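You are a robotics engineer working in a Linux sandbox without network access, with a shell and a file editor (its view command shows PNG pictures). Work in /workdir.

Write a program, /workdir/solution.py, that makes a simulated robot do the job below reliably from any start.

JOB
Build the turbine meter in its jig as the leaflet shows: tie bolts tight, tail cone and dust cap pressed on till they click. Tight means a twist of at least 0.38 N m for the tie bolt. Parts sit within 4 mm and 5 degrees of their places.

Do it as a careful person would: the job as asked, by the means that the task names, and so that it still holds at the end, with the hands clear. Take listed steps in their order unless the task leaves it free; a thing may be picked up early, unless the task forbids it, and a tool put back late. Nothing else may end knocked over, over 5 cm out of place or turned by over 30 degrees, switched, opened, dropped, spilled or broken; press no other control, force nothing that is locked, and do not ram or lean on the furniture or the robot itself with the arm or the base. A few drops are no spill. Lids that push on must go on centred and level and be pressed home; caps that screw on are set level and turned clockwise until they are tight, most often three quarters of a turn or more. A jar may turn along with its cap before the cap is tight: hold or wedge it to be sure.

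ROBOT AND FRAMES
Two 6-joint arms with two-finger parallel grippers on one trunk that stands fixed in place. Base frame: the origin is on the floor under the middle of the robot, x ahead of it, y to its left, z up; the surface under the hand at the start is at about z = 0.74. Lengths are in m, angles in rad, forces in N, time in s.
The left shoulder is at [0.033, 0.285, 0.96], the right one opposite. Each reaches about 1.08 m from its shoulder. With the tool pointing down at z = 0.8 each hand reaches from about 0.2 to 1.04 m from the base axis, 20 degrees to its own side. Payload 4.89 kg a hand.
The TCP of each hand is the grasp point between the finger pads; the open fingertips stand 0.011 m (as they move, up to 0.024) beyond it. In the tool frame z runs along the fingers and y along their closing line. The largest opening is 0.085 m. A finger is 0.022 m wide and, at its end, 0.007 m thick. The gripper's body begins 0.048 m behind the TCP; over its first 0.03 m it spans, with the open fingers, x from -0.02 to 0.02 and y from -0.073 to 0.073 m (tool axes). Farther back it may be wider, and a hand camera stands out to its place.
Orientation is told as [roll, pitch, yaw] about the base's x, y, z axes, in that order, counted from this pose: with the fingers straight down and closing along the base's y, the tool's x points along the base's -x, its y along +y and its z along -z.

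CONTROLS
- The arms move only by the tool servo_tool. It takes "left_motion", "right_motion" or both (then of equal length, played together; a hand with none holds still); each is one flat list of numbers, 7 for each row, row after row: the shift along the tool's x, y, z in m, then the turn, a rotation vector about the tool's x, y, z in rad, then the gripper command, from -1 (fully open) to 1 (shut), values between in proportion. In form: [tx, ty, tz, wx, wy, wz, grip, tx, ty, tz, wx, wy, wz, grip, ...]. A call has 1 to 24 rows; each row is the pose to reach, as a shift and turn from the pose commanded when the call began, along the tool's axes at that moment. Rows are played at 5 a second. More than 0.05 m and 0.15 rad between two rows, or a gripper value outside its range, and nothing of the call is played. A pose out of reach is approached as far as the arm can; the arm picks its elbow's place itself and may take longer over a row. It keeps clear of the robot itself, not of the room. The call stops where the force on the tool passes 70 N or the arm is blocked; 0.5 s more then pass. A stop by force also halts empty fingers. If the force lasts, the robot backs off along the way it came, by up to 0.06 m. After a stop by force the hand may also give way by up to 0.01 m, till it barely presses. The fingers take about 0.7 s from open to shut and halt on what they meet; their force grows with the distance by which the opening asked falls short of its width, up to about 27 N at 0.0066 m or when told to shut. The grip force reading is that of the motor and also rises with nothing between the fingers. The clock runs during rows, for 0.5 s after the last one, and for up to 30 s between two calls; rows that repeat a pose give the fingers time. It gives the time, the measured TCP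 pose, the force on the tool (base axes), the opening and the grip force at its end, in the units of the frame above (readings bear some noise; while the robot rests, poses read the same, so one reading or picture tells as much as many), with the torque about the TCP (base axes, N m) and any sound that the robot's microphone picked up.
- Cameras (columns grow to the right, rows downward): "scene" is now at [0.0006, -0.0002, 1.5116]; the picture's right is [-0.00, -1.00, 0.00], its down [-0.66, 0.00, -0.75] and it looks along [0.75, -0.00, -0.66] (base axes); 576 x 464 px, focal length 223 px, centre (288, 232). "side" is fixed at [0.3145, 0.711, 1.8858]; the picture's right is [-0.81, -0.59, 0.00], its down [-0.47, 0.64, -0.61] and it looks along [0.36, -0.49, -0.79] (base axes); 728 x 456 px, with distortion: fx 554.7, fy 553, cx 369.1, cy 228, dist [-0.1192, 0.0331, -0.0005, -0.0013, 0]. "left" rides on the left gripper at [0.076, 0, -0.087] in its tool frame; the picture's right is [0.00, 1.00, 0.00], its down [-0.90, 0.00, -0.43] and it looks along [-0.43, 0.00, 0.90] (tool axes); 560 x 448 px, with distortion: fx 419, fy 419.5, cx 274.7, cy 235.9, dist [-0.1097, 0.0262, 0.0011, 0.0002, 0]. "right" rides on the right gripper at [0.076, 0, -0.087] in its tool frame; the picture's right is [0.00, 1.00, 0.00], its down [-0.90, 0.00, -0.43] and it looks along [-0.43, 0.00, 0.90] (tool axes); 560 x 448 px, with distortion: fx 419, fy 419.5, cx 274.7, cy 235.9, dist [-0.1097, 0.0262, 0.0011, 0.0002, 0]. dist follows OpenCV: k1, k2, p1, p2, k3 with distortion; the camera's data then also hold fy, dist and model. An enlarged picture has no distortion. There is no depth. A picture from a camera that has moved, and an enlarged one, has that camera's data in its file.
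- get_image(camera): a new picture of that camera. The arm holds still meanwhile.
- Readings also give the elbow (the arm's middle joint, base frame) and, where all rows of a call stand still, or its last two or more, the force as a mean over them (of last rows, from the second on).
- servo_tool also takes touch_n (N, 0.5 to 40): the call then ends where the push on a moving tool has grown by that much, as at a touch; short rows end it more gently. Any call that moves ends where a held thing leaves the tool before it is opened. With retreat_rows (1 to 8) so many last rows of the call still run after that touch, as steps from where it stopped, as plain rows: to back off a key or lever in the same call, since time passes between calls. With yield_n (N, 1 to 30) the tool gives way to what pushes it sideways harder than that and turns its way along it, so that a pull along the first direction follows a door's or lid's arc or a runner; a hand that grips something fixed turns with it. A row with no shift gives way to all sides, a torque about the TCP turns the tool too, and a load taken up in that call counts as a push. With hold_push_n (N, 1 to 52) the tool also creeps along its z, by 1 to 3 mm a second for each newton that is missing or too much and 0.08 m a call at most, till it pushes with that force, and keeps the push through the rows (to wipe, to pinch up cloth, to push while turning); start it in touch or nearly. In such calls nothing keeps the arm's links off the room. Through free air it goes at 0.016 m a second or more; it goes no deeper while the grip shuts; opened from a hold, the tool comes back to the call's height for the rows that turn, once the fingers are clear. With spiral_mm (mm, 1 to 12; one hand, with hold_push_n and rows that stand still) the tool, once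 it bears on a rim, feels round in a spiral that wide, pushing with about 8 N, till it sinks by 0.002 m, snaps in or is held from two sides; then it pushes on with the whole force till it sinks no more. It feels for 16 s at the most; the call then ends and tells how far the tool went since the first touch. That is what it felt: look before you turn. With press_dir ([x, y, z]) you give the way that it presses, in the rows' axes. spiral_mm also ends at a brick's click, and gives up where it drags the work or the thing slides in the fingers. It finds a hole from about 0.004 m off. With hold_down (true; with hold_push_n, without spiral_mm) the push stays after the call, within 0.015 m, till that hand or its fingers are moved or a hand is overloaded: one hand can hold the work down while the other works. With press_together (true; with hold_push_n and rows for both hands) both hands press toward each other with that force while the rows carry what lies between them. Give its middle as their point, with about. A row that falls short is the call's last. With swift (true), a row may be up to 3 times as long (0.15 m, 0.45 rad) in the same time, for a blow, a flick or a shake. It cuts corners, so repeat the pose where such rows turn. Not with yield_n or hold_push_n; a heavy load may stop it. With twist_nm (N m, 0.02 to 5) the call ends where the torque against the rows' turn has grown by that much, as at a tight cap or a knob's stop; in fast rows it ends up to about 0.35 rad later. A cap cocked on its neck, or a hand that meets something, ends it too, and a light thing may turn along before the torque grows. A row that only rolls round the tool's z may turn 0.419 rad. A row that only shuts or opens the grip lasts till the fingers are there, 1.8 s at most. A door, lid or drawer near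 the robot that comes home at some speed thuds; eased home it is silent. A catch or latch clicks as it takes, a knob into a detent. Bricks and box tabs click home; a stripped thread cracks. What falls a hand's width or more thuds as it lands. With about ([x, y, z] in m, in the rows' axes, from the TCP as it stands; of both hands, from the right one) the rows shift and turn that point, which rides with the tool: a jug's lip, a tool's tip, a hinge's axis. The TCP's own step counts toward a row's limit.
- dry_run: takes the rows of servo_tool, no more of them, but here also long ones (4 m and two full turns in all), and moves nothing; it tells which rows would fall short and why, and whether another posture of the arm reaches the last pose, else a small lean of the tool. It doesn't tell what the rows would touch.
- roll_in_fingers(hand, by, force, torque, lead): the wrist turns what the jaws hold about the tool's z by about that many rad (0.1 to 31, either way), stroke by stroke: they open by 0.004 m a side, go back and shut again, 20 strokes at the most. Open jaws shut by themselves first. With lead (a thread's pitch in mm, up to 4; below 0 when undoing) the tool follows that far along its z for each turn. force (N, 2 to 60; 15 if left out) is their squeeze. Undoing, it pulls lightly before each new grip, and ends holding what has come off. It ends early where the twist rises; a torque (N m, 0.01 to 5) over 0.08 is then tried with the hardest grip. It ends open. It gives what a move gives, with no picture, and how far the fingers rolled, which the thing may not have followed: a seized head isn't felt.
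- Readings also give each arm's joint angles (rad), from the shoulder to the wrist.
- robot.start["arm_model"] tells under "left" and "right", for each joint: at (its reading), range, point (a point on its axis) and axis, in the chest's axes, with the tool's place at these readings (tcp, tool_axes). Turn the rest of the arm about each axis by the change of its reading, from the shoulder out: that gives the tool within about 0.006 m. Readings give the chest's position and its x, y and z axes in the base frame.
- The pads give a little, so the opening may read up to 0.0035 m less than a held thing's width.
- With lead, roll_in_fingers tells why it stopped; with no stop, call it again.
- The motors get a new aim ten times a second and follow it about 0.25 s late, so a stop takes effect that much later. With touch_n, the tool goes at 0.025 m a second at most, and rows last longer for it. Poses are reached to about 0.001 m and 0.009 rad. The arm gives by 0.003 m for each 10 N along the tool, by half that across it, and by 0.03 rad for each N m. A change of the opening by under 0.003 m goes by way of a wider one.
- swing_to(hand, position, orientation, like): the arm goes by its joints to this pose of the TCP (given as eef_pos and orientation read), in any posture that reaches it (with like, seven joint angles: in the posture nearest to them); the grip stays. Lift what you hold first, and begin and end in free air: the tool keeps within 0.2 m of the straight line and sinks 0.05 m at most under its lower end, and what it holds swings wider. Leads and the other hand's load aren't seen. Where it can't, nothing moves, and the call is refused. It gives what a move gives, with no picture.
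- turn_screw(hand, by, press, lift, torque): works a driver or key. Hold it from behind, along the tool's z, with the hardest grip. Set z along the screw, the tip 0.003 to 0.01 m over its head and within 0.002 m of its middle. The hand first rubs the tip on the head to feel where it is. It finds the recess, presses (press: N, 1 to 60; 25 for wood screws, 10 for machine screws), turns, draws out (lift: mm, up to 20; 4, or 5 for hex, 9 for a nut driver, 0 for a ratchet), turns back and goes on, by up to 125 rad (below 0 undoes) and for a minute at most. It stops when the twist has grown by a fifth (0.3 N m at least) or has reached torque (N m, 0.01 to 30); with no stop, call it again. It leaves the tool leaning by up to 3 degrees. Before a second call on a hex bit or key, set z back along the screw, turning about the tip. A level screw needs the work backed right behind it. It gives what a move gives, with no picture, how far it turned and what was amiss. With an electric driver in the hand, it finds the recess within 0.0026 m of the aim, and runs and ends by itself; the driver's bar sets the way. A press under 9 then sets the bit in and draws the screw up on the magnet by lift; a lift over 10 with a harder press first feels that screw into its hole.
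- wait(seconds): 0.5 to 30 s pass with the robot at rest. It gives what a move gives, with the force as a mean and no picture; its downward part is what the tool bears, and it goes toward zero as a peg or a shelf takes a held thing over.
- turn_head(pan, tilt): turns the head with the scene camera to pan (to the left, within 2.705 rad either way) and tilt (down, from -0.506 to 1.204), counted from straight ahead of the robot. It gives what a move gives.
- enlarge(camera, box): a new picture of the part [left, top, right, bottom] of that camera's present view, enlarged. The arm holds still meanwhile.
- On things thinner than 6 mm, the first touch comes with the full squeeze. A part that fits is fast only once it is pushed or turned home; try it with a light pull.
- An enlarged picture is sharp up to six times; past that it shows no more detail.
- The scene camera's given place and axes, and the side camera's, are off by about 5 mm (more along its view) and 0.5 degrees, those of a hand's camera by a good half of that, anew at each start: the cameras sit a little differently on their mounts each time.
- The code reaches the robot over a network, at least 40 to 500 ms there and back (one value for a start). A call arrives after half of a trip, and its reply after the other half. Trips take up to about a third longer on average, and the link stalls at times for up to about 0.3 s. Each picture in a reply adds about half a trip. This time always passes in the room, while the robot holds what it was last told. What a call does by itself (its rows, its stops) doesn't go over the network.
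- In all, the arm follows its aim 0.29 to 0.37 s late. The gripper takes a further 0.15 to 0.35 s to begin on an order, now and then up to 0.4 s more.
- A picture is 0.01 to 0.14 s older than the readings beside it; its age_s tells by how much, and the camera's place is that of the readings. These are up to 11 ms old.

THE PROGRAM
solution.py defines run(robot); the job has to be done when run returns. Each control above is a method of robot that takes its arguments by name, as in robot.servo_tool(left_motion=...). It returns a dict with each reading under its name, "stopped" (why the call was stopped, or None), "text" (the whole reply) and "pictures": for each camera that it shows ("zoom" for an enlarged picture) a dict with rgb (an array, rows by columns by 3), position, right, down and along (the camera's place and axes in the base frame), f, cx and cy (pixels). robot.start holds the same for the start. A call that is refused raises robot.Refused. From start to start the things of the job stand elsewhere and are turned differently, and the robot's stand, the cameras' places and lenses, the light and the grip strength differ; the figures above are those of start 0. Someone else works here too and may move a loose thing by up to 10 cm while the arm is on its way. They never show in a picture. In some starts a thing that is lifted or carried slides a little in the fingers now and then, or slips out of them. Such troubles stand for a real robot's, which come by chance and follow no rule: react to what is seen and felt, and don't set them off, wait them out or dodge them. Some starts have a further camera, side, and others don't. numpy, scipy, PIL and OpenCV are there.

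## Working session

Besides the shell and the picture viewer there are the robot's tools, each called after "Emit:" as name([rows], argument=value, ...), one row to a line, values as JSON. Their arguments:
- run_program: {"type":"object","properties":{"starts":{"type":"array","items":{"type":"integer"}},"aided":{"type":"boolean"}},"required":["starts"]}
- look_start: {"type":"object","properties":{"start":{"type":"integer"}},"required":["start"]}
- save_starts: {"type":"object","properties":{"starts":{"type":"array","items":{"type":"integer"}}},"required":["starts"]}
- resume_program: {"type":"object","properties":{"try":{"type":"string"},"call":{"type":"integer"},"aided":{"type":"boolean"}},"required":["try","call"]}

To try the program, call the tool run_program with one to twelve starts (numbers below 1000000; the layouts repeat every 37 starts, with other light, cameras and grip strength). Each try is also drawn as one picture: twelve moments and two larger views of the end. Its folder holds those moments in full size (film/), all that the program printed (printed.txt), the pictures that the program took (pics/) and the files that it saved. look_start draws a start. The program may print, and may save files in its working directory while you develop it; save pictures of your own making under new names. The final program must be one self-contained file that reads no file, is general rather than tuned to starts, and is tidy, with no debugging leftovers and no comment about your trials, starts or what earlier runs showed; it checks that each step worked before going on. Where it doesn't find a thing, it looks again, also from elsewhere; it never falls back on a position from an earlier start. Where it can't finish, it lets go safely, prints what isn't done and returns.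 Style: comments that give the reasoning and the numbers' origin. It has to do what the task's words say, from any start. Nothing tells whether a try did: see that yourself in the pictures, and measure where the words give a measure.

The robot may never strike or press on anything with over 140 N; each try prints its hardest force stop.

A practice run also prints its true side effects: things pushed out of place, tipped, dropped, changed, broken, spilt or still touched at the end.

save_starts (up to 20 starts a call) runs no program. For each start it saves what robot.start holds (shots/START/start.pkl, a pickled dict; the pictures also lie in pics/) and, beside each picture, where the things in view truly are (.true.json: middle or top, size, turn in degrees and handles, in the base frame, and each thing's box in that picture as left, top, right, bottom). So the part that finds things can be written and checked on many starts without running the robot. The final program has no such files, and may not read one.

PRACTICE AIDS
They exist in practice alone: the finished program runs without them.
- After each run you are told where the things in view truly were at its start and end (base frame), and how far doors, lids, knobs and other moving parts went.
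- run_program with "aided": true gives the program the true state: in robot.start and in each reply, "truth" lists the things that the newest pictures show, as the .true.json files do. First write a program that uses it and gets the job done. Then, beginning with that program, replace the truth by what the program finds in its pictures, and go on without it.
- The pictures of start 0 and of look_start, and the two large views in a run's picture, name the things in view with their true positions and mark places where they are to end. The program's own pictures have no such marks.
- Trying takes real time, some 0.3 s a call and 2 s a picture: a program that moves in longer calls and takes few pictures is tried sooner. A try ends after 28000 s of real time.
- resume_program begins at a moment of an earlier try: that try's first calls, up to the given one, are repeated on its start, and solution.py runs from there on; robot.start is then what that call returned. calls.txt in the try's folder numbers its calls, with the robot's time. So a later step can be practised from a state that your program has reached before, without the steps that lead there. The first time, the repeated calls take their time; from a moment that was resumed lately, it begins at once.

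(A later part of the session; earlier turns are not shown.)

```bash
cd /workdir; cat src/e_parts.py
```

```text
def headroom(tool, opening):
    """How far the hand may sink from this pose (board frame).

    The fingertips keep 1.2 mm over the board or the bench, the rest of the hand 8 mm.
    """
    tips = [(x * MM, side * (opening / 2 + y * MM), tip_reach(opening) - back * MM)
            for x in (-11, 0, 11) for y, back in ((0, 0), (7, 0), (14, 6)) for side in (-1, 1)]
    tips = carry(tool, tips)
    floor = -BOARD_THICKNESS * (np.linalg.norm(off_board(tips), axis=1) > 1.5 * MM)
    body = (hand_boxes(opening)[4:] * tool[2, :3]).min(1).sum(1).min() + tool[2, 3]
    return min((tips[:, 2] - floor).min() - 1.2 * MM, body - 8 * MM)


# --------------------------------------------------------------------------
# The parts
# --------------------------------------------------------------------------

class Thing:
    """A shape and its pose in the room; None while that isn't known."""

    def __init__(self, shape, frame=None):
        self.shape, self.frame = shape, frame

    @property
    def cloud(self):
        return carry(self.frame, self.shape.cloud)

    def middle(self, frame=None):
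        return carry(self.frame if frame is None else frame, self.shape.middle)


class Part(Thing):
    """A thing to be picked up.

    tint: its usual colour, as View.tint gives it.
    width: the diameter at which it is gripped; zone: between which heights over its foot it
    has that diameter; tips: how high the fingertips should be (all in mm).
    """

    def __init__(self, name, shape, tint, width, zone, tips):
        super().__init__(shape)
        self.name, self.tint = name, np.array(tint)
        self.width, self.zone, self.tips = width * MM, np.array(zone) * MM, tips * MM
        self.propped = False  # its height and lean are known, whatever it rests on
        self.haunts = []  # the poses to look at first, should it get lost
        self.misses = []  # places where a close look didn't find it

    def grasp(self, yaw, pitch):
        """The tool's pose in the part's frame. Tipped pads take it near their lower corner."""
        axes = tool_axes(yaw, pitch)
        contact = [5 * MM * np.clip(pitch / (16 * DEG), -1, 1), 0, tip_reach(self.width)]
        return pose(UP * self.tips - axes @ contact, axes)

    def bite(self, hold):
        """Over what length the pads bear on the part."""
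        heights = np.arange(*self.zone, 0.2 * MM)
        x, _, z = carry(inverse(hold), heights[:, None] * UP).T
        return 0.2 * MM * ((abs(x) < 11 * MM) & (z < tip_reach(self.width))).sum()

    def stances(self):
        """The grasps worth trying as it stands or lies now, each with its cost."""
        if lean_of(self.frame) < 45 * DEG and self.shape is not KEY:
            return [((pitch / 20) ** 2, self.grasp(yaw * DEG, pitch * DEG))
                    for yaw in range(0, 360, 15) for pitch in range(-32, 41, 8)]
        # In a slanting grasp the hand can stand the part up or lay it down. The fingers close
        # along a line that is level both ways: for the key, that of its short arm.
        yaw = np.pi / 2 if self.shape is KEY else np.arctan2(self.frame[2, 1], self.frame[2, 0])
        return [(abs(abs(pitch) - 60) / 20 + abs(shift) / 20,
                 shifted(self.grasp(yaw + flip, pitch * DEG), UP * shift * MM))
                for flip in (0, np.pi) for shift in (0, -4, 4)
                for pitch in (-90, -60, -55, -50, -45, -38, 38, 45, 50, 55, 60, 90)]

    def sits(self, seats, slack, frame=None):
        """Whether it is within slack of a seat, and turned from it by 4 degrees for each 3 mm."""
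        frame = self.frame if frame is None else frame
        return any(np.linalg.norm(self.middle(frame) - self.middle(seat)) < slack
                   and (angle_between(frame, seat) if self.shape.period
                        else np.linalg.norm(frame[:3, 2] - seat[:3, 2])) < slack / (43 * MM)
                   for seat in seats)

    def discord(self, view, frame):
        """Zero if the picture has the part's colour at this pose, more as it differs."""
        points = carry(frame, self.shape.body[0].cloud[::3])
        points = points[view.shows(points)]
        if len(points) < 5:
            return 1.0
        tint = np.median(view.tint(view.project(points)[None])[0], 0)
        # Light and camera may halve or double the saturation, and add a cast of about 0.1.
        expected = self.tint * np.clip(tint @ self.tint / (self.tint @ self.tint), 0.55, 2)
        return max(np.linalg.norm(tint - expected) - 0.1 - 0.2 * np.linalg.norm(expected), 0.0)


def scattered_parts():
    """The biggest and most colourful come first: once found, they can't be taken for others."""
    return [Part("outlet flange", FLANGE, (-0.5, 0.33), 40, (12, 35), 17),
            Part("inlet spool", SPOOL, (-0.36, 0.28), 50, (0, 29), 10),
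            Part("dust cap", CAP, (0.38, -0.58), 45.8, (0, 13), 2.5),
            Part("rotor", ROTOR, (1.0, -0.05), 30, (0, 13), 2.5),
            Part("clear housing", HOUSING, (-0.02, -0.01), 50, (10, 49), 28),
            Part("shaft carrier", CARRIER, (-0.01, 0.0), 50, (0, 13.5), 2.5),
            Part("pick-up collar", COLLAR, (0.04, -0.05), 59, (0, 14), 2.5),
            Part("flow straightener", STRAIGHTENER, (0.05, -0.13), 31.6, (0, 29.5), 20),
            Part("bearing", BEARING, (0.1, -0.06), 16, (0, 7.7), 1.5),
            Part("bearing", BEARING, (0.1, -0.06), 16, (0, 7.7), 1.5),
            Part("tail cone", CONE, (0.05, -0.08), 16, (0, 11.5), 2.5)]


def laid_out_parts(board):
    """The parts that begin on the board's fittings."""
    gasket = "gasket", GASKET, (-0.39, -0.37), 50, (0, 4), -1
    bolt = "tie bolt", BOLT, (0.03, -0.03), 13, (130, 138), 131
    key = "hex key", KEY, (0.03, -0.03), 6.8, (0, 82), 61
    parts = []
    for kind, place in ([(gasket, pose(place + UP * GASKET_LEVEL)) for place in PEGS]
                        + [(bolt, pose(place)) for place in SLEEVES] + [(key, KEY_PLACE)]):
        parts.append(Part(*kind))
        parts[-1].frame, parts[-1].propped = board @ place, True
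    return parts


# --------------------------------------------------------------------------
# Finding and measuring parts
# --------------------------------------------------------------------------

def likeliest(view, shape, ways, doubt):
    """Tries each of several poses. Gives the best match and pose."""
    match, frame = best_of(view.slide(shape, way, doubt, whole=False) for way in ways)
    if shape.period and lean_of(frame) < 45 * DEG:
        return best_yaw(view, shape, frame, shape.period)
    return match, frame


def search(part, views, board):
    """Looks all over the field for the part. Gives the merit and pose of the likeliest find."""
    def rated(view, match, frame):
        place = carry(inverse(board), part.middle(frame))
        inside = (place[:2] > FIELD_LOW).all() and (place[:2] < FIELD_HIGH).all()
        misses = sum(apart(frame, miss) < 0.012 for miss in part.misses)
        return inside * match - 3 * part.discord(view, frame) - 0.15 * misses, frame, place, view

    spots = block((*FIELD_LOW / MM + 20, 0), (*FIELD_HIGH / MM - 20, 0), 65)[::2]
    upright = [rated(view, *view.slide(part.shape, board @ pose(spot), 0.035, whole=False))
               for view in views for spot in spots[view.shows(carry(board, spots))]]
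    finds = []
    for _, _, place, view in sorted(upright, key=lambda trial: -trial[0]):
        if len(finds) < 5 and all(np.linalg.norm(place - find[2]) > 0.015 for find in finds):
            ways = [board @ way for way in rests(part.shape, place)]
            finds.append(rated(view, *likeliest(view, part.shape, ways, 0.012)))
    return best_of(finds)[:2]


def strays(views, board):
    """Where the views show what is neither background nor a known thing; the plainest first."""
    cell, rim = 2 * MM, 25 * MM  # the field's rim shows the bench's edge and the leaflet
    xs, ys = (np.arange(low + rim, high - rim, cell) for low, high in zip(FIELD_LOW, FIELD_HIGH))
    plane = carry(board, np.stack([*np.meshgrid(xs, ys), np.zeros((len(ys), len(xs)))], -1))
    cover = np.zeros(plane.shape[:2], np.float32)
    for view in views:
        view.explain(carry(board, MARKINGS))
        # Board and bench are plain, so a median over some 60 mm gives the background.
        image = np.clip(view.image, 0, 255).astype(np.uint8)
        odd = np.linalg.norm(view.image - cv2.medianBlur(image, 101), axis=-1)
        odd = np.clip(odd / 20 - 1, 0, 1) * cv2.erode(view.unexplained, np.ones((7, 7)))
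        odd = cv2.remap(odd, view.project(plane).astype(np.float32), None, cv2.INTER_LINEAR)
        odd *= cv2.erode(view.shows(plane).astype(np.uint8), np.ones((7, 7)))
        cover = np.maximum(cover, cv2.GaussianBlur(odd, (0, 0), 2))
    # Shadows come to 0.35, a thin rod to 0.6.
    count, labels, _, middles = cv2.connectedComponentsWithStats((cover > 0.35).astype(np.uint8))
    order = sorted(range(1, count), key=lambda label: -(cover[labels == label] - 0.35).sum())
    return [carry(board, (*FIELD_LOW + rim + cell * middles[label], 0)) for label in order]


def depth_in(board, cloud):
    """How far the cloud reaches into the board or the bench; below zero if it is clear of them."""
    points = carry(inverse(board), cloud)
    inside = np.minimum(points[:, :2] - BOARD_LOW, BOARD_HIGH - points[:, :2]).min(1)
    return np.maximum(np.minimum(-points[:, 2], inside), -points[:, 2] - BOARD_THICKNESS).max()


def recognise(part, views, guess, doubt, known, board):
    """Finds the part in two views, in any attitude. Gives the merit and the pose.

    known: the things that are near.
    """
    shape = part.shape
    for view, thing in itertools.product(views, known):
        if thing.shape is shape:
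            view.explain(thing.cloud)
    grain = np.clip(shape.extent / 25, 0.5 * MM, 1.5 * MM)
    wide = np.r_[2 * grain, 1.5 * grain, grain, COARSE_TO_FINE]

    def rated(frame, reaches):
        for view in views:
            view.screens = known
        match, frame = refine(views, shape, frame, whole=False, reaches=reaches)
        if shape.extras:
            match, frame = refine(views, shape, best_yaw(views[0], shape, frame, shape.period)[1])
        # An outline that borrows the edges of another thing runs through something.
        cloud = carry(frame, shape.cloud)
        inside = sum(piece.holds(carry(inverse(thing.frame), cloud)).mean()
                     for thing in known for piece in thing.shape.body)
        flaws = (3 * min(part.discord(view, frame) for view in views) + 2 * max(inside - 0.1, 0)
                 + max(depth_in(board, cloud) - 2 * MM, 0) / 0.03)
        for view in views:
            view.screens = []
        return match - flaws, frame

    def tried(point, ways, doubt, grain, count):
        trials = [sighted(views, shape, pose(point - axes @ shape.middle, axes), doubt, grain)
                  for axes in ways]
        trials.sort(key=lambda trial: 3 * part.discord(views[0], trial[1]) - trial[0])
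        return [rated(frame, wide) for _, frame in trials[:count]]

    fits = [rated(guess, COARSE_TO_FINE)]
    fits += tried(part.middle(guess), [guess[:3, :3]] + attitudes(shape), doubt, grain, 8)
    # A second, finer round about the best, with its look-alikes: level, turned over, slid along.
    frame = best_of(fits)[1]
    axes = frame[:3, :3]
    ways = [turn(np.array(step) * DEG) @ axes for step in itertools.product((-8, 0, 8), repeat=3)]
    ways += [swing(axes[:, 2], UP) @ axes] + [axes @ turn(np.pi * each) for each in np.eye(3)]
    fits += tried(part.middle(frame), ways, shape.extent / 2, grain / 2, 5)
    merit, frame = best_of(fits)
    if shape in REVERSIBLE and lean_of(frame) > 90 * DEG:
        frame = frame @ pose(2 * shape.middle, turn([np.pi, 0, 0]))
    for view in views:
        view.screens = known
    return merit, frame


def fit_propped(view, shape, known):
    """Measures a part whose height and lean are known."""
    ray = unit(carry(known, shape.middle) - view.eye)
    normal = UP if ray[2] < -0.5 else ray  # a glancing view doesn't tell the distance
    span = 24 * DEG if shape.period and lean_of(known) < 45 * DEG else 0
    lean = 1e-4 if shape is BOLT else 0.03
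    return refine([view], shape, best_yaw(view, shape, known, span, 7 * MM, normal)[1],
                  (2 * MM, 2 * MM, 0.2 * MM, lean, lean, 0.2))


def fit_resting(view, shape, known, board):
    """Measures a part that stands on the board, beside it, or across its edge."""
    ways = [board @ way for way in rests(shape, carry(inverse(board) @ known, shape.middle))]
    trials = [view.slide(shape, way, 0.01, whole=False) for way in [known] + ways]
    slack = (0.01, 0.01, 2 * MM, 0.2, 0.2, 0.2)
    frame = best_of(refine([view], shape, frame, slack, whole=False)
                    for _, frame in sorted(trials, key=lambda trial: -trial[0])[:3])[1]
    match, frame = refine([view], shape, likeliest(view, shape, [frame], 1 * MM)[1], slack)
    middle = carry(frame, shape.middle)
    if lean_of(frame) < 2.5 * DEG:
        frame = nudged(frame, np.r_[0, 0, 0, turn_vector(swing(frame[:3, 2], UP))], middle)
    # One picture tells the distance poorly, but the lowest point rests on something.
    lowest = carry(frame, shape.cloud)[:, 2].min() - board[2, 3]
    error, ray = min(-lowest, -BOARD_THICKNESS - lowest, key=abs), middle - view.eye
    return match * (abs(error) < 5 * MM), shifted(frame, ray * error / ray[2])


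def unspun(shape, frame, like):
    """A round part's turn about its axis is ours to choose: it is taken from like."""
    if shape.period:
        return frame
    return pose(frame[:3, 3], swing(like[:3, 2], frame[:3, 2]) @ like[:3, :3])


def pivoted(view, frame, angle):
    """The pose after a turn between the pads of the hand that took this view."""
    pads = carry(view.tool, (0, 0, tip_reach(view.opening)))
    return nudged(frame, np.r_[0, 0, 0, view.tool[:3, 1] * angle], pads)


def fit_held(view, shape, guess):
    """Measures a part in the fingers. It may have slid down the pads, and turned there."""
    axes, best = view.tool[:3, :3], (0.0, guess)
    for slid, turned in sorted(itertools.product((0, 3, 6, 9), range(-24, 25, 6)),
                               key=lambda each: each[0] + abs(each[1])):
        frame = shifted(pivoted(view, guess, turned * DEG), -UP * slid * MM)
        frame = view.slide(shape, frame, 5 * MM, grain=0.3 * MM, normal=axes[:, 2])[1]
        trial = refine([view], shape, frame, (5 * MM, 5 * MM, 1.5 * MM, 0.02, 0.1, 0.1), axes)
        if trial[0] > best[0] + 0.02:
            best = trial
        if best[0] > 0.8:
            break
    return best


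def fit_held_rod(view, side, shape, guess):
    """Like fit_held, for a bolt or the key.

    The hand's own camera lies in the plane of the pads, so how a rod lies in that plane shows
    only in the view from the side. Its place along its axis shows only at its ends.
    """
    views, axes = [view, side], view.tool[:3, :3]
    frame = best_of(side.slide(shape, pivoted(view, guess, angle * DEG), 4 * MM, True, 0.3 * MM, axes[:, 1])
                    for angle in range(-24, 25))[1]
    slack = 3 * MM, 1.5 * MM, 1 * MM, 0.02, 0.1, 0.1
    frame = refine(views, shape, frame, slack, axes, reaches=COARSE_TO_FINE[:3])[1]
    along = frame[:3, 2]
    trials = [shifted(frame, along * ((guess - frame)[:3, 3] @ along - slid * MM))
              for slid in np.arange(-2, 10, 0.5)]
    frame = max(trials, key=lambda trial: sum(
        each.slide(shape, trial, 0.3 * MM, True, 0.3 * MM, each.camera[:3, 2])[0] for each in views))
    return refine(views, shape, frame, slack, axes)
```

```bash
cd /workdir; cat src/f_bench.py
```

```text
# --------------------------------------------------------------------------
# The bench: where things are, and safe moves among them
# --------------------------------------------------------------------------

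FOUND = 0.36  # true finds rate 0.4 to 0.8 in a survey, chance ones up to 0.35
MATCHED = 0.55  # a close fit matches 0.65 to 1 of a true outline, and under 0.5 of a false one
PRESENT = 0.4  # enough where the pose is known beforehand: a bare place matches under 0.3


class Bench:
    def __init__(self, robot):
        self.robot = robot
        self.arms = [Arm(robot, side) for side in ("left", "right")]
        self.workers = []  # the arms that reach the jig
        self.board = pose((0, 0, BOARD_TOP))
        self.pegs, self.sleeves, self.rails = [], [], []
        self.stack = []  # the jig with its base, and all that is fitted
        self.loose = scattered_parts()
        self.surveys = 0

    def things(self, *without):
        return [thing for thing in self.pegs + self.sleeves + self.rails + self.stack + self.loose
                if thing not in without and thing.frame is not None]

    def near(self, frame, *without):
        """The things that could hide, or be in the way of, one at this pose."""
        return [thing for thing in self.things(*without)
                if apart(thing.frame, frame) < 0.08 + thing.shape.extent / 2]

    def obstacles(self, point, *without):
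        """The points of all things that a hand working at point could meet."""
        cloud = np.vstack([thing.cloud for thing in self.things(*without)]
                          + [carry(self.board, LEAFLET)])
        # Seen from above, the hand's body ends 0.1 m from the TCP; leaning adds to that.
        return cloud[np.hypot(*(cloud - point)[:, :2].T) < 0.17 + 1.2 * (cloud[:, 2] - point[2])]

    def other(self, arm):
        return next(each for each in self.arms if each is not arm)

    def nearest(self, point):
        return min(self.workers, key=lambda arm: np.linalg.norm(point - arm.shoulder))

    # ---- moving

    def travel(self, arm, goal, opening=None, below=0.025):
        """Goes to goal by way of a height that clears everything on the bench.

        below: how far the fingers or their load hang under the TCP.
        """
        self.park(self.other(arm))
        self.cross(arm, goal, opening, below)

    def park(self, arm):
        if apart(arm.aim, arm.park) > 0.01:
            self.cross(arm, arm.park, None, 0.025)

    def cross(self, arm, goal, opening, below):
        # The bolts in their sleeves stand 138 mm high, the finished meter 165 mm.
        height = max([self.board[2, 3] + 0.165] + [each.cloud[:, 2].max() for each in self.things()])
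        path = [arm.aim]
        if apart(arm.aim, goal) > 0.015 or angle_between(arm.aim, goal) > 0.2:
            for end in (arm.aim, goal):
                over = arm.leaned(shifted(end, UP * max(height + 0.015 + below - end[2, 3], 0)))
                path += arm.line(path[-1], end if over is None else over, 0.04, 0.13)
        stopped = arm.play(path[1:] + arm.line(path[-1], goal, 0.03, 0.12) + [goal], opening)
        if stopped:
            raise Trouble(f"the {arm.side} arm was stopped on its way: {stopped.split(';')[0]}")

    def sight(self, arm, point, yaw, pitch, distance):
        """Takes the hand to where its camera looks at point, and says whether it could."""
        cloud = self.obstacles(point)
        for farther in np.arange(0, 0.2, 0.04):
            goal = arm.leaned(arm.viewing(point, tool_axes(yaw, pitch), distance + farther), point)
            if goal is not None and clearance(goal, OPEN, cloud, 0.03) > 0.025:
                self.travel(arm, goal, OPEN)
                return True
        return False

    # ---- the jig

    def find_jig(self):
        picture = self.robot.start["pictures"]["scene"]
        for pan in (0, -0.6, 0.6, 0):
            self.board = find_board(View(picture))
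            self.workers = [arm for arm in self.arms
                            if np.hypot(*(self.board[:3, 3] - arm.shoulder)[:2]) < 0.97]
            if self.workers and self.measure_jig():
                return self.furnish()
            for arm in self.arms:
                self.park(arm)
            self.robot.turn_head(pan=pan, tilt=0.75)
            picture = self.robot.get_image(camera="scene")["pictures"]["scene"]
        raise Stuck("the jig can't be found")

    def measure_jig(self):
        """Measures the jig and calibrates the hand cameras on it. Says whether the views agree."""
        arm, jig = self.workers[0], self.board[:3, 3]
        if not self.sight(arm, jig, arm.heading(jig), 0, 0.3):
            return False
        view = arm.look(jig, 0.22)
        frame = view.slide(BASE, self.board, 0.04, grain=1 * MM)[1]
        match, frame = refine([view], BASE, best_yaw(view, BASE, frame, 18 * DEG)[1], STANDING)
        note("jig", match)
        if match < PRESENT:
            return False
        self.board, jig = frame, frame[:3, 3]
        sights = [(arm, arm.look(jig, 0.15)) for arm in self.workers
                  for yaw, pitch, far in ((0, -20, 0.24), (80, 0, 0.23), (0, 20, 0.27), (-80, 0, 0.23))
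                  if self.sight(arm, jig, arm.heading(jig) + yaw * DEG, pitch * DEG, far)]
        matches, self.board = calibrate(sights, self.board)
        note("calibrated", matches, self.board)
        return np.median(matches) > PRESENT

    def furnish(self):
        """Enters what has its place on the board."""
        self.stack = [Thing(JIG_PINS, self.board), Thing(BASE, self.board)]
        self.pegs, self.sleeves, self.rails = (
            [Thing(shape, self.board @ pose(place)) for place in places]
            for shape, places in ((PEG, PEGS), (SLEEVE, SLEEVES), (RAIL, RAILS)))
        self.loose += laid_out_parts(self.board)

    # ---- the parts

    def survey(self):
        """Pictures the whole field and finds the standing parts. Each survey stands elsewhere."""
        yaw, pitch, distance = ((0, 0, 0.6), (50, -12, 0.5), (-50, -12, 0.5))[self.surveys % 3]
        self.surveys += 1
        views = []
        for side in (-1, 1):
            spot = carry(self.board, (0.11 if yaw == 0 else 0.02, 0.24 * side, 0))
            arm = self.nearest(spot)
            if self.sight(arm, spot, yaw_of(self.board) + yaw * side * DEG, pitch * DEG, distance):
                views += [arm.look(carry(self.board, (x, y * side, 0)), 0.27)
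                          for x in (-0.075, 0.11) for y in (0.125, 0.4)]
        # A part keeps its place if a picture shows it there, or if none has a clear view of it.
        for part in self.loose:
            if part.frame is not None and not part.propped:
                matches = [view.slide(part.shape, part.frame, 3 * MM)[0] for view in views
                           if view.shows(part.cloud).all()]
                if max(matches, default=1) < FOUND:
                    note("gone", part.name, matches)
                    part.frame = None
        for thing, view in itertools.product(self.things(), views):
            view.explain(thing.cloud)
        for part in self.loose:
            if views and part.frame is None and part.shape not in RODS:
                merit, frame = search(part, views, self.board)
                note("survey", part.name, merit, frame)
                if merit > FOUND:
                    part.frame = frame
                    for view in views:
                        view.explain(part.cloud)
        return views

    def find(self, part):
        """Makes sure that the part's pose is known."""
        if part.frame is not None or any(self.examine(part, each) for each in part.haunts):
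            return
        for _ in range(3):
            views = self.survey()
            guesses = [pose(spot - part.shape.middle + UP * min(part.shape.radius, 0.015))
                       for spot in strays(views, self.board)[:8]]
            guesses.sort(key=lambda guess: sum(apart(guess, miss) < 0.02 for miss in part.misses) // 2)
            if part.frame is not None:
                guesses.insert(0, part.frame)
            if any(self.examine(part, guess) for guess in guesses[:4]):
                return
        raise Stuck(f"the {part.name} can't be found")

    def examine(self, part, guess):
        """Looks from two sides for the part, however it lies, and says whether it is near guess."""
        shape, point = part.shape, part.middle(guess)
        arm, doubt = self.nearest(point), 0.02 + shape.extent / 3
        part.frame, part.propped = None, False
        views = [arm.look(point, 2 * (shape.extent + doubt)) for yaw in (-70, 70)
                 if self.sight(arm, point, arm.heading(point) + yaw * DEG, 0, 0.33)]
        if len(views) < 2:
            return False
        match, frame = recognise(part, views, guess, doubt, self.near(guess), self.stack)
        note("examine", part.name, match, frame, guess, view=views[0], shape=shape, fit=frame)
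        note("examine2", part.name, view=views[1], shape=shape, fit=frame)
        if match > MATCHED:
            part.frame, part.propped = frame, True
        else:
            part.misses.append(guess)
        return part.propped

    def close_view(self, arm, part, frame, margin):
        """An enlarged picture of the part at this pose."""
        size = 2 * part.shape.span + part.shape.height * (0.5 + np.sin(lean_of(frame)) / 2)
        view = arm.look(part.middle(frame), size + margin)
        view.screens = self.near(frame, part)
        return view

    def locate(self, arm, part):
        """Measures the part's pose in a close picture, and says whether it is there."""
        shape, known = part.shape, part.frame
        view = self.close_view(arm, part, known, 0.025)
        if part.propped:
            match, frame = fit_propped(view, shape, known)
        else:
            match, frame = fit_resting(view, shape, known, self.board)
        note("locate", part.name, match, frame, part.discord(view, frame), view=view, shape=shape, fit=frame)
        if match < (PRESENT if part.propped else MATCHED) or part.discord(view, frame) > 0.1:
            part.misses.append(known)
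            part.frame, part.propped = None, False
            return False
        part.frame = unspun(shape, frame, known)
        return True

    def broadside(self, arm, tool):
        """How squarely the idle hand sees the plane of this hand's pads: 0 is edge on, 1 face on."""
        return abs(tool[:3, 1] @ unit((self.other(arm).park - tool)[:3, 3]))

    def side_view(self, arm, point, mark):
        """A picture of what the arm holds at point, taken by the idle hand from its parking place.

        That far off, the camera's aim errs by some mm. The mark, whose place is known, sets it right.
        """
        other = self.other(arm)
        x, y, z = point - other.park[:3, 3]
        pitch = min(np.arctan2(np.hypot(x, y), -z) - 25 * DEG, 40 * DEG)
        goal = pose(other.park[:3, 3], tool_axes(np.arctan2(y, x), pitch))
        if angle_between(other.aim, goal) > 0.15 or other.asked < OPEN:
            other.move(goal, OPEN)
        top = carry(mark.frame, UP * mark.shape.height)
        view = other.look((point + top) / 2 + UP * 0.005, 0.13 + np.linalg.norm(point - top) / 2)
        view.hands.append((arm.tool, hand_boxes(arm.opening)))
        view.screens = self.near(mark.frame, mark)
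        axes = view.camera[:3, :3]
        frame = view.slide(mark.shape, mark.frame, 0.012, normal=axes[:, 2])[1]
        match, frame = refine([view], mark.shape, frame, [5 * MM] * 2 + [1e-5] * 4, axes)
        note("side", "mark", match, axes.T @ (frame - mark.frame)[:3, 3] / MM, view=view, shape=mark.shape, fit=frame)
        view.camera = shifted(view.camera, (mark.frame - frame)[:3, 3])
        view.screens.append(mark)
        return view


# --------------------------------------------------------------------------
# Choosing grasps
# --------------------------------------------------------------------------

HOVER = 65 * MM  # the hand looks from this far before its grasp; a bolt is then out of its sleeve
ABOVE = 20 * MM  # a part is measured in the fingers this far over where it enters
RETREAT = 40 * MM  # the hand looks at its work from this far back
EXACT, ROUGH = 3 * MM, 10 * MM  # how near its seat a part must end: in the meter, and elsewhere

# Where a part is to go. seats: its poses there, which differ only by a turn about the axis.
# entry: how far over its seat it first meets anything. drop: how far over its seat it may be
# let go, where the fingers can't follow it. host: the cloud of what it goes on; others: of the
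# rest that stands near. mark: the thing that it meets first. arms: those that may take it there.
Goal = collections.namedtuple("Goal", "seats slack entry drop host others mark arms")
# hold: the tool's pose in the part's frame. seat: the goal's pose that suits this hold.
Grasp = collections.namedtuple("Grasp", "arm hold opening seat")


def passage(tool, way, opening, cloud):
    """The hand's least clearance at this pose and on its way from there."""
    return min(clearance(shifted(tool, share * way), opening, cloud) for share in (0, 0.25, 0.5, 1))


def way_in(hold):
    """From where the hand comes (part's frame): along the axis, or along well slanted fingers."""
    return UP if hold[2, 2] < -np.cos(42 * DEG) else -hold[:3, 2]


def way_to(part, hold):
    """From where the hand comes to the part where it lies (part's frame)."""
    return way_in(hold) if lean_of(part.frame) < 45 * DEG else -hold[:3, 2]


def rising(frame):
    """The direction in which a part comes off its seat."""
    return frame[:3, 2] if lean_of(frame) < 5 * DEG else UP


class Planner(Bench):
    def goal(self, part, seats, host, drop=0.0, slack=EXACT):
        """Describes a place for the part on or in the host things."""
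        place = seats[0][:3, 3]
        entry, mark, near = 0.0, self.sleeves[1], [np.zeros((0, 3))]
        for thing in host:
            cloud = thing.cloud - place
            top = cloud[np.hypot(*cloud[:, :2].T) < part.shape.radius + 5 * MM, 2].max(initial=0)
            if top > entry:
                entry, mark = top, thing
            near.append(thing.cloud[cloud[:, 2] > -0.02])
        others = self.obstacles(place, part, *host)
        return Goal(seats, slack, entry, drop, np.vstack(near), others, mark, self.workers)

    def free_spots(self, part):
        """Places on the board with the most room round them, the nearer to the jig the better."""
        spots = carry(self.board, block((-85, -300, 0), (115, 300, 0), 50)[::2])
        cloud = np.vstack([thing.cloud for thing in self.things(part)])[::7]
        merits = [min(np.hypot(*(cloud - spot)[:, :2].T).min(), 0.08)
                  - np.linalg.norm(spot - self.board[:3, 3]) / 30 for spot in spots]
        return [pose(spots[k]) for k in np.argsort(merits)[::-1][:6]]

    def holds(self, part, stances, arms):
        """The grasps that reach the part where it lies: (cost, arm, hold), the cheapest first."""
        found = []
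        higher = UP if lean_of(part.frame) < 45 * DEG else part.frame[2, :3]
        for cost, hold in stances:
            lack = max(-headroom(inverse(self.board) @ part.frame @ hold, part.width), 0)
            hold = shifted(hold, higher * lack / (higher @ part.frame[2, :3]))
            bite, way = part.bite(hold), part.frame[:3, :3] @ way_to(part, hold) * HOVER
            if bite > 2.3 * MM:
                cost += (2 * max(lack, 1 * MM) / bite) ** 2
                found += [(cost + arm.strain(part.frame @ hold, way), arm, hold) for arm in arms]
        return sorted((each for each in found if each[0] < np.inf), key=lambda each: each[0])

    def best_seat(self, arm, part, hold, goal):
        """The easiest of the goal's poses at which the hand has room, with its cost."""
        lift, opening, seats = UP * (goal.entry + ABOVE), part.width + 8 * MM, goal.seats
        costs = np.array([arm.strain(seat @ hold, lift) for seat in seats])
        if part.shape in RODS:
            costs += [4 * max(0.6 - self.broadside(arm, seat @ hold), 0) ** 2 for seat in seats]
        for k in np.argsort(costs)[:np.isfinite(costs).sum()]:
            tool = shifted(seats[k], UP * goal.drop) @ hold
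            ways = lift, self.way_off(seats[k], hold)
            if headroom(inverse(self.board) @ tool, opening) > -0.5 * MM and all(
                    passage(tool, way, opening, cloud) > room for way in ways
                    for cloud, room in ((goal.host, 0.3 * MM), (goal.others, 4 * MM))):
                return costs[k], seats[k]
        return np.inf, None

    @staticmethod
    def way_off(seat, hold):
        return seat[:3, :3] @ way_in(hold) * RETREAT

    def plan(self, part, goal, stances=None):
        """The Grasp that suits both the part's place and the goal, or None."""
        cloud = self.obstacles(part.middle(), part)
        least, best = np.inf, None
        for cost, arm, hold in self.holds(part, stances or part.stances(), goal.arms):
            if cost + 0.3 > least:
                break
            way = way_to(part, hold) * HOVER
            if passage(hold, way, part.width + 4 * MM, part.shape.cloud) < 1.5 * MM:
                continue
            # Open by 7 mm a side, or by 3 mm where room is short; 12 mm of room is plenty.
            tool, way = part.frame @ hold, part.frame[:3, :3] @ way
            crowding, opening = min(
                (extra + 12 * MM / max(passage(tool, way, opening, cloud), 1e-6) - 1, opening)
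                for extra, opening in ((0, part.width + 14 * MM), (1.5, part.width + 6 * MM)))
            if crowding < 12 and cost + crowding < least:
                strain, seat = self.best_seat(arm, part, hold, goal)
                if cost + crowding + strain < least:
                    least, best = cost + crowding + strain, Grasp(arm, hold, opening, seat)
        return best
```

```bash
cd /workdir; cat src/g_hands.py src/h_key.py
```

```text
# --------------------------------------------------------------------------
# Picking and placing
# --------------------------------------------------------------------------

class Hands(Planner):
    @property
    def clicks(self):
        return sum(arm.clicks for arm in self.arms)

    def approach(self, part, goal, stances):
        """Plans a grasp and hovers before it, till a look from there bears the plan out."""
        for _ in range(4):
            grasp, before = self.plan(part, goal, stances), part.frame
            if grasp is None:
                raise Awkward(f"no grasp suits the {part.name}")
            note("plan", part.name, grasp.arm.side, grasp.opening / MM, grasp.arm.posture(part.frame @ grasp.hold), part.frame @ grasp.hold, grasp.seat @ grasp.hold)
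            hover = part.frame @ shifted(grasp.hold, way_to(part, grasp.hold) * HOVER)
            self.travel(grasp.arm, hover, grasp.opening)
            if not self.locate(grasp.arm, part):
                raise Trouble(f"the {part.name} is not where it was seen")
            if apart(before, part.frame) < 3 * MM and angle_between(before, part.frame) < 4 * DEG:
                return grasp
        part.frame = None
        raise Trouble(f"the looks at the {part.name} don't agree")

    def pick(self, part, goal, stances=None):
        """Grips the part and lifts it. Gives the Grasp as it came out."""
        part.haunts = [part.frame] * part.propped
        grasp = self.approach(part, goal, stances)
        arm, hold, way, frame = grasp.arm, grasp.hold, way_to(part, grasp.hold), part.frame
        part.frame, part.propped, part.haunts = None, False, [frame]

        def back(distance):
            return frame @ shifted(hold, way * distance)

        # The pause just short of the part takes out the arm's play. Should the part have been
        # moved meanwhile, the fingers stop on it at 5 N.
        tips = (0, 0, tip_reach(part.width))
        stopped = arm.steer(back(part.zone[1] - part.tips + 6 * MM), tips, step=0.005, touch_n=5)
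        for _ in range(3):
            stopped = stopped or arm.steer(back(0), tips, step=0.003, touch_n=5)
            miss = np.linalg.norm(carry(arm.tool, tips) - carry(back(0), tips))
            if miss < 1.2 * MM:
                break
        note("down", (inverse(frame) @ arm.tool - hold)[:3, 3] / MM, arm.reply["stopped"])
        if miss < 2.5 * MM:
            arm.grip(0)
        note("grip", arm.opening / MM, arm.force, arm.read("grasp_force"))
        if not arm.holds(part.width):
            arm.grip(grasp.opening)
            arm.move(back(HOVER))
            raise Trouble(f"the fingers didn't get the {part.name}")
        hold = inverse(frame) @ arm.tool
        centring = (part.shape.middle - hold[:3, 3]) @ hold[:3, 1]  # done by the closing fingers
        arm.move(shifted(arm.aim, UP * HOVER), step=0.01)
        self.mind(arm, part)
        return grasp._replace(hold=hold @ pose((0, centring, 0)))

    def mind(self, arm, part):
        if not arm.holds(part.width) or "left the tool" in (arm.reply["stopped"] or ""):
            raise Trouble(f"the {part.name} slipped out of the fingers")

    def measure_hold(self, arm, part, hold, mark):
        """How the part sits in the fingers now; None if the pictures don't tell."""
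        shape = part.shape
        middle = part.middle(arm.tool @ inverse(hold))
        view = arm.look(middle, 2 * shape.span + shape.height * (1 + hold[2, 2] / 2) + 0.02)
        guess = view.tool @ inverse(hold)
        if shape in RODS:
            side = self.side_view(arm, middle, mark)
            match, frame = fit_held_rod(view, side, shape, guess)
            note("hold2", part.name, view=side, shape=shape, fit=frame)
        else:
            match, frame = fit_held(view, shape, guess)
        note("hold", part.name, match, view.tool[:3, :3].T @ (frame[:3, 3] - guess[:3, 3]) / MM, view.tool[:3, :3].T @ turn_vector(frame @ inverse(guess)) / DEG, view=view, shape=shape, fit=frame)
        return inverse(unspun(shape, frame, guess)) @ view.tool if match > PRESENT else None

    def bring(self, grasp, part, goal):
        """Carries the part to just over the goal, and measures it there. Gives the true Grasp."""
        arm, hold, _, seat = grasp
        height = goal.entry + ABOVE
        for _ in range(4):
            self.travel(arm, shifted(seat, rising(seat) * height) @ hold,
                        below=max(np.linalg.norm(hold[:3, 3]), 0.025))
            part.haunts = [seat, part.haunts[-1]]
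            self.mind(arm, part)
            true = self.measure_hold(arm, part, hold, goal.mark)
            if true is None:
                height += 15 * MM  # for another background
            elif np.linalg.norm((true - hold)[:3, 3]) < 5 * MM and angle_between(true, hold) < 3 * DEG:
                return grasp._replace(hold=true, seat=seat)
            else:
                hold, seat = true, self.best_seat(arm, part, true, goal)[1]
                if seat is None:
                    break
        raise Awkward(f"the {part.name} sits badly in the fingers")

    def aim(self, grasp, goal):
        """Steers the part's foot to 3 mm over where it enters, and to within 0.5 mm of the axis."""
        arm, hold, _, seat = grasp
        foot = inverse(hold)[:3, 3]
        for height in np.array([8, 3, 3, 3]) * MM:
            spot = shifted(seat, rising(seat) * (goal.entry + height))
            arm.steer(spot @ hold, foot, step=0.004)
            error = carry(arm.tool, foot) - spot[:3, 3]
            if height < 5 * MM and np.hypot(*error[:2]) < 0.5 * MM:
                break
        note("aim", error / MM)

    def sink(self, grasp, part, goal, feel):
        """Lowers the part till it bears, and says whether it went home.

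        feel: if it stays on a rim, it is to feel round for its way in.
        """
        arm, hold, _, seat = grasp
        clicks = self.clicks

        def height():
            return (arm.tool @ inverse(hold) - seat)[2, 3]

        def push(depth, step, force):
            stopped = arm.move(shifted(seat, -rising(seat) * depth) @ hold, step=step, touch_n=force)
            note("push", force, (arm.tool @ inverse(hold) - seat)[:3, 3] / MM, arm.force, brief(arm.reply))
            self.mind(arm, part)
            return stopped

        # 2.5 mm too far makes about 4 N, as the arm gives.
        stopped = push(2.5 * MM, max(1.5 * MM, goal.entry / 40), 6)
        if part.shape is BOLT and goal.mark.shape is not SLEEVE:
            # It must come to rest on its thread; beside it, it would sink on by 7 mm.
            return (stopped or push(5.5 * MM, 1 * MM, 3)) and -4 * MM < height() < 5 * MM
        snaps = part.shape in SNAPS and goal.slack == EXACT
        for spiral in (False, True)[:1 + (feel and part.shape not in RODS)]:
            if spiral and height() > goal.drop + 1.5 * MM and self.clicks == clicks:
                arm.press([arm.aim] * 2, 8, spiral_mm=3)
                note("spiral", height() / MM, arm.force, brief(arm.reply))
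                self.mind(arm, part)
            for force in (20, 35) * snaps:
                if self.clicks == clicks and height() < 6 * MM:
                    push(force * 0.6 * MM, 1 * MM, force)
        return self.clicks > clicks if snaps else height() < goal.drop + 1.5 * MM

    def put(self, grasp, part, goal):
        """Puts the held part on the goal, and measures where it has come to rest."""
        for attempt in range(4):
            grasp = self.bring(grasp, part, goal)
            arm, hold, _, seat = grasp
            self.aim(grasp, goal)
            self.mind(arm, part)
            if self.sink(grasp, part, goal, feel=attempt > 0):
                break
            rise = goal.entry + ABOVE - (arm.tool @ inverse(hold) - seat)[2, 3]
            arm.move(shifted(arm.aim, rising(seat) * rise), step=0.005)
        else:
            raise Awkward(f"the {part.name} doesn't go home")
        arm.move(shifted(arm.tool, UP * 0.5 * MM))
        arm.grip(part.width + 8 * MM)
        arm.move(shifted(arm.aim, self.way_off(seat, hold)), step=0.012)
        self.check(arm, part, seat, goal.slack)

    def check(self, arm, part, seat, slack):
        """Enters the part's pose if a picture shows it on the seat."""
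        shape = part.shape
        view = self.close_view(arm, part, seat, 0.015)
        ray = unit(part.middle(seat) - view.eye)
        normal = UP if ray[2] < -0.5 else ray
        frame = view.slide(shape, seat, 0.7 * slack, grain=0.3 * MM, normal=normal)[1]
        # A rod's outline says little about its distance.
        match, free = refine([view], shape, frame, [(0.5 if shape in RODS else 2) * MM] * 3 + [0.1] * 3)
        note("check", part.name, match, (part.middle(free) - part.middle(seat)) / MM, np.linalg.norm(np.cross(free[:3, 2], seat[:3, 2])) / DEG, turn_vector(free @ inverse(seat))[2] / DEG, view=view, shape=shape, fit=free)
        if match > (PRESENT if shape in RODS else MATCHED) and part.sits([seat], slack, free):
            # Knowing the height and the lean makes the place the more exact.
            part.frame = refine([view], shape, frame, (2 * MM, 2 * MM, *STANDING[2:]))[1]
            part.propped = True

    # ---- mishaps

    def deliver(self, part, seats, host, drop=0.0, slack=EXACT):
        """Gets the part onto one of the seats, wherever it is or falls on the way."""
        clicks, awkward = self.clicks, False
        for _ in range(12):
            try:
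                self.empty_hands(part)
                self.find(part)
                if part.sits(seats, slack) and (part.shape not in SNAPS or self.clicks > clicks):
                    return
                goal = self.spare_goal(part) if awkward else self.goal(part, seats, host, drop, slack)
                awkward = False
                self.put(self.pick(part, goal), part, goal)
            except Trouble as trouble:
                print(trouble)
                note("TROUBLE", trouble)
                awkward = isinstance(trouble, Awkward) and part.frame is not None
        raise Stuck(f"the {part.name} doesn't get to its place")

    def spare_goal(self, part):
        """A place where the part can be stood up, to be taken afresh."""
        if part.shape in RODS:
            goals = (self.goal(part, turns(sleeve.frame), [sleeve], 3 * MM) for sleeve in self.sleeves
                     if all(apart(sleeve.frame, each.frame) > 5 * MM for each in self.loose
                            if each.frame is not None))
        else:
            goals = (self.goal(part, turns(spot), [], 3 * MM, ROUGH) for spot in self.free_spots(part))
        for goal in goals:
            if self.plan(part, goal):
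                return goal
        raise Stuck(f"the {part.name} lies where no hand can take it")

    def empty_hands(self, part):
        """Opens a shut hand, and first sets down what it still holds."""
        for arm in self.arms:
            if arm.asked == 0:
                arm.rest()
                if arm.opening > 2 * MM:
                    part.haunts = [self.set_down(arm, part)]
                self.park(arm)
                arm.grip(OPEN)

    def set_down(self, arm, part):
        """Lowers the hand's load, just as it is held, onto a free spot. Gives that spot."""
        high = UP * (part.shape.height + 0.02)
        spot = min(self.free_spots(part),
                   key=lambda each: arm.strain(pose(each[:3, 3], arm.aim[:3, :3]), high) == np.inf)
        over = pose(spot[:3, 3] + high, arm.aim[:3, :3])
        self.travel(arm, over, below=part.shape.height)
        arm.move(shifted(over, -UP * headroom(inverse(self.board) @ over, arm.opening)),
                 step=0.003, touch_n=4)
        arm.grip(arm.opening + 14 * MM)
        arm.move(shifted(arm.aim, UP * HOVER), step=0.012)
        return spot


# --------------------------------------------------------------------------
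# The hex key. An upright hand doesn't reach over the far bolt, so the key is
# held at a slant, by its bend, and the hand circles the bolt's axis.
# --------------------------------------------------------------------------

SLANT = 30 * DEG
FLAT = 60 * DEG
BACKLASH = 6 * DEG  # a 6 mm key turns this far either way in a 6.3 mm socket
SOCKET = 4.7 * MM  # its depth
PRESS = 4  # N; enough to follow the bolt down, too little to push the key through the fingers
TIGHT = 0.46  # N m; the 0.38 asked for, and four times the noise of the reading


class Drive:
    """A hand with the key over one bolt. head: the top of that bolt. angle: the key's yaw."""

    def __init__(self, arm, hold, head, angle):
        self.arm, self.hold, self.head, self.angle = arm, hold, head, angle

    def at(self, angle, height):
        """The tool's pose with the key's tip this high over the head."""
        return spun(shifted(self.head, UP * height), angle) @ self.hold

    @property
    def tip(self):
        return (self.arm.tool @ inverse(self.hold) - self.head)[:3, 3]

    @property
    def twist(self):
        """The torque about the bolt's axis."""
        lever = (self.arm.tool - self.head)[:3, 3]
        return abs(self.arm.read("moment") + np.cross(lever, self.arm.force))[2]

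    def circle(self, end, height, step):
        angles = np.linspace(self.angle, end, 2 + int(abs(end - self.angle) / step))
        return [self.at(angle, height) for angle in angles[1:]]

    def swing(self, end, height):
        """Draws the key up, and circles to end."""
        arm = self.arm
        arm.aim = arm.tool
        rise = UP * (height - self.tip[2])
        path = [shifted(arm.aim, rise * share) for share in (0.5, 1, 1)]
        stopped = arm.play(path + self.circle(end, height, 0.13) + [self.at(end, height)])
        if stopped:
            raise Trouble(f"the key was stopped over the bolt: {stopped.split(';')[0]}")
        self.angle = end

    def touch(self, height, aside=0.0):
        """Steers the tip to this high over the head, and lowers it from there till it bears."""
        arm, tip = self.arm, inverse(self.hold)[:3, 3]
        offset = about_z(self.angle) @ [0, aside, 0]
        for _ in range(3):
            arm.steer(shifted(self.at(self.angle, height), offset), tip, step=0.004)
            if np.hypot(*(self.tip - offset)[:2]) < 0.3 * MM:
                break
        arm.steer(shifted(self.at(self.angle, -6 * MM), offset), tip, step=0.7 * MM, touch_n=3)

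    def run(self, end):
        """Turns on to end, pressing, so that the key drops in once its flats meet the socket's.

        Says whether the twist rose before that.
        """
        while self.angle > end + 2 * DEG:
            height = self.tip[2]
            self.arm.aim = self.at(self.angle, height)
            path = self.circle(max(end, self.angle - 2.6), height, 0.12)  # what one call takes
            stopped = self.arm.press(path, PRESS, twist_nm=0.15)
            self.angle += wrap(yaw_of(self.arm.tool @ inverse(self.hold)) - self.angle)
            if stopped:
                return True
        return False

    def pull_tight(self, end):
        """Goes on in small steps, then eases off. Gives the highest twist that was read at rest."""
        arm, height = self.arm, self.tip[2] - 1 * MM
        most = 0.0
        # Too much twist would pry the fingers apart.
        while most < TIGHT and self.angle > end and arm.opening < 14 * MM:
            self.angle -= 3 * DEG
            arm.play([self.at(self.angle, height)] * 3)
            note("pull", self.angle / DEG, self.twist, arm.opening / MM, arm.force, self.tip / MM)
            most = max(most, self.twist)
        for _ in range(12):
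            if self.twist > 0.08:
                self.angle += 4 * DEG
                arm.play([self.at(self.angle, height)] * 2)
                note("ease", self.angle / DEG, self.twist, arm.opening / MM)
        return most


class Tightening(Hands):
    def stroke(self, arm, hold, head):
        """The key's first and last angle in the longest stroke that the hand can make here.

        It is a number of flats and the backlash, so that the key meets the socket again.
        """
        cloud, step = self.obstacles(head[:3, 3]), 5 * DEG
        longest, start, first = 0.0, 0.0, None
        for angle in np.arange(0, -4 * np.pi, -step):
            tool = spun(head, angle) @ hold
            if arm.strain(tool, UP * ABOVE) < 1.2 and clearance(tool, 6 * MM, cloud) > 0.01:
                first = angle if first is None else first
                longest, start = max((longest, start), (first - angle, first))
            else:
                first = None
        length = FLAT * int((longest - BACKLASH) / FLAT) + BACKLASH
        start -= (longest - length) / 2
        return start, start - length

    def gauge(self, drive, key, first, last, mark):
        """Measures the bolt's head from two sides, and the key's tip against it."""
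        arm = drive.arm
        drive.swing(max(np.arange(first - FLAT, last - 1 * DEG, -15 * DEG),
                        key=lambda angle: min(self.broadside(arm, drive.at(angle, 0)), 0.7)), ABOVE)
        hold = self.measure_hold(arm, key, drive.hold, mark)
        drive.hold = drive.hold if hold is None else hold
        spot = drive.head[:3, 3] + UP * 8 * MM
        views = [arm.look(spot, 0.045)]
        drive.swing(first, ABOVE)
        views.append(arm.look(spot, 0.045))
        frame = shifted(drive.head, -UP * BOLT_HEAD.height)
        frame = sighted(views, BOLT_HEAD, frame, 5 * MM, 0.2 * MM)[1]
        match, frame = refine(views, BOLT_HEAD, frame, [2 * MM] * 3 + [1e-4] * 3)
        note("head2", "bolt", view=views[0], shape=BOLT_HEAD, fit=frame)
        note("head", "bolt", match, (frame - drive.head)[:3, 3] / MM + [0, 0, 8], inverse(self.board) @ frame, view=views[1], shape=BOLT_HEAD, fit=frame)
        if match > PRESENT:
            drive.head = shifted(frame, UP * BOLT_HEAD.height)
        # The picture gives the line of sight to the tip; a touch beside the socket, its height.
        drive.touch(4 * MM, aside=4 * MM)
        arm.press([arm.aim] * 4, 3)
        error = drive.tip[2]
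        drive.swing(first, 7 * MM)
        view = views[1]
        frame = shifted(view.tool @ inverse(drive.hold), -UP * error)
        frame = view.slide(KEY_TIP, frame, 5 * MM, grain=0.2 * MM)[1]
        match, frame = refine([view], KEY_TIP, frame, (*STANDING[:5], 1e-4))
        note("tip", "key", match, error / MM, (inverse(view.tool @ inverse(drive.hold)) @ frame)[:3, 3] / MM, view=view, shape=KEY_TIP, fit=frame)
        if match > MATCHED and abs(error) < 5 * MM:
            drive.hold = inverse(frame) @ view.tool

    def screw_down(self, arm, hold, key, bolt, mark):
        """Turns the bolt till it is tight. Gives the hold as it was last measured."""
        head = pose(carry(bolt.frame, UP * BOLT.height))
        first, last = self.stroke(arm, hold, head)
        note("stroke", arm.side, first / DEG, (first - last) / DEG)
        if first - last < FLAT:
            raise Stuck("no hand can swing the key over a bolt")
        drive = Drive(arm, hold, head, first)
        self.travel(arm, drive.at(first, ABOVE), below=0.09)
        misses = 3
        for _ in range(60):  # the bolt has six turns to go, or 18 of the shortest strokes
            self.mind(arm, key)
            if misses == 3:
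                self.gauge(drive, key, first, last, mark)
                misses = 0
            key.haunts = [spun(shifted(drive.head, -UP * SOCKET), first), key.haunts[-1]]
            drive.touch(1.5 * MM)
            note("set", drive.tip / MM)
            twist = drive.pull_tight(last) if drive.run(last) else 0.0
            # A stroke lowers the head by 1 mm at most, so a deeper tip is in the socket.
            entered = drive.tip[2] < -2.5 * MM
            note("run", "IN" if entered else "out", (first - drive.angle) / DEG, drive.tip / MM, arm.force, twist)
            misses = 0 if entered else misses + 1
            drive.head[2, 3] += np.clip(drive.tip[2] + SOCKET * entered, -1.3 * MM, 0.3 * MM)
            bolt.frame = shifted(drive.head, -UP * BOLT.height)
            if entered and twist >= TIGHT:
                drive.swing(drive.angle, ABOVE)
                return drive.hold
            drive.swing(first, 7 * MM)
        raise Stuck("a tie bolt doesn't get tight")

    def stand_key(self, arm, key, hold):
        """Stands the key in an empty sleeve, turned so that the arm can take it in this hold."""
        self.empty_hands(key)
        self.find(key)
        goals = []
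        for sleeve in (self.sleeves[1], self.sleeves[0], self.sleeves[2]):
            cloud = self.obstacles(sleeve.frame[:3, 3], key, sleeve)
            seats = [seat for seat in turns(sleeve.frame) if arm.strain(seat @ hold, UP * HOVER) < 0.8
                     and passage(seat @ hold, UP * HOVER, 0.02, cloud) > 6 * MM]
            goals += [self.goal(key, seats, [sleeve], 3 * MM, 6 * MM)] if seats else []
        if not goals:
            raise Stuck("the key can't be stood in a sleeve")
        goal = next((each for each in goals if key.sits(each.seats, each.slack) or self.plan(key, each)),
                    goals[0])
        self.deliver(key, goal.seats, [goal.mark], goal.drop, goal.slack)
        stood = min(goal.seats, key=lambda seat: angle_between(seat, key.frame))
        return goal._replace(seats=[stood], arms=[arm])

    def tighten(self, key, bolts, mark):
        """Tightens the bolts. The key ends in a sleeve again, or wherever it has fallen."""
        hold = shifted(key.grasp(np.pi, SLANT), UP * 4 * MM)
        heads = [pose(carry(bolt.frame, UP * BOLT.height)) for bolt in bolts]
        sleeve = self.sleeves[1].frame @ pose((0, 0, 0.15), TOOL_DOWN)
        # The arm whose shortest stroke is the longest, provided it gets at the sleeves.
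        arm = max(self.workers, key=lambda each: (each.leaned(sleeve, most=SLANT) is not None,
                  min(np.subtract(*self.stroke(each, hold, head)) for head in heads),
                  each is self.nearest(sleeve[:3, 3])))
        todo = list(bolts)
        for _ in range(6):
            try:
                goal = self.stand_key(arm, key, hold)
                grasp = self.pick(key, goal, [(0, hold)])
                while todo:
                    grasp = grasp._replace(hold=self.screw_down(arm, grasp.hold, key, todo[0], mark))
                    todo.pop(0)
                self.put(grasp, key, goal)
            except Trouble as trouble:
                print(trouble)
                note("TROUBLE", trouble)
            if not todo:
                return
        raise Stuck("the key doesn't stay in the hand")
```

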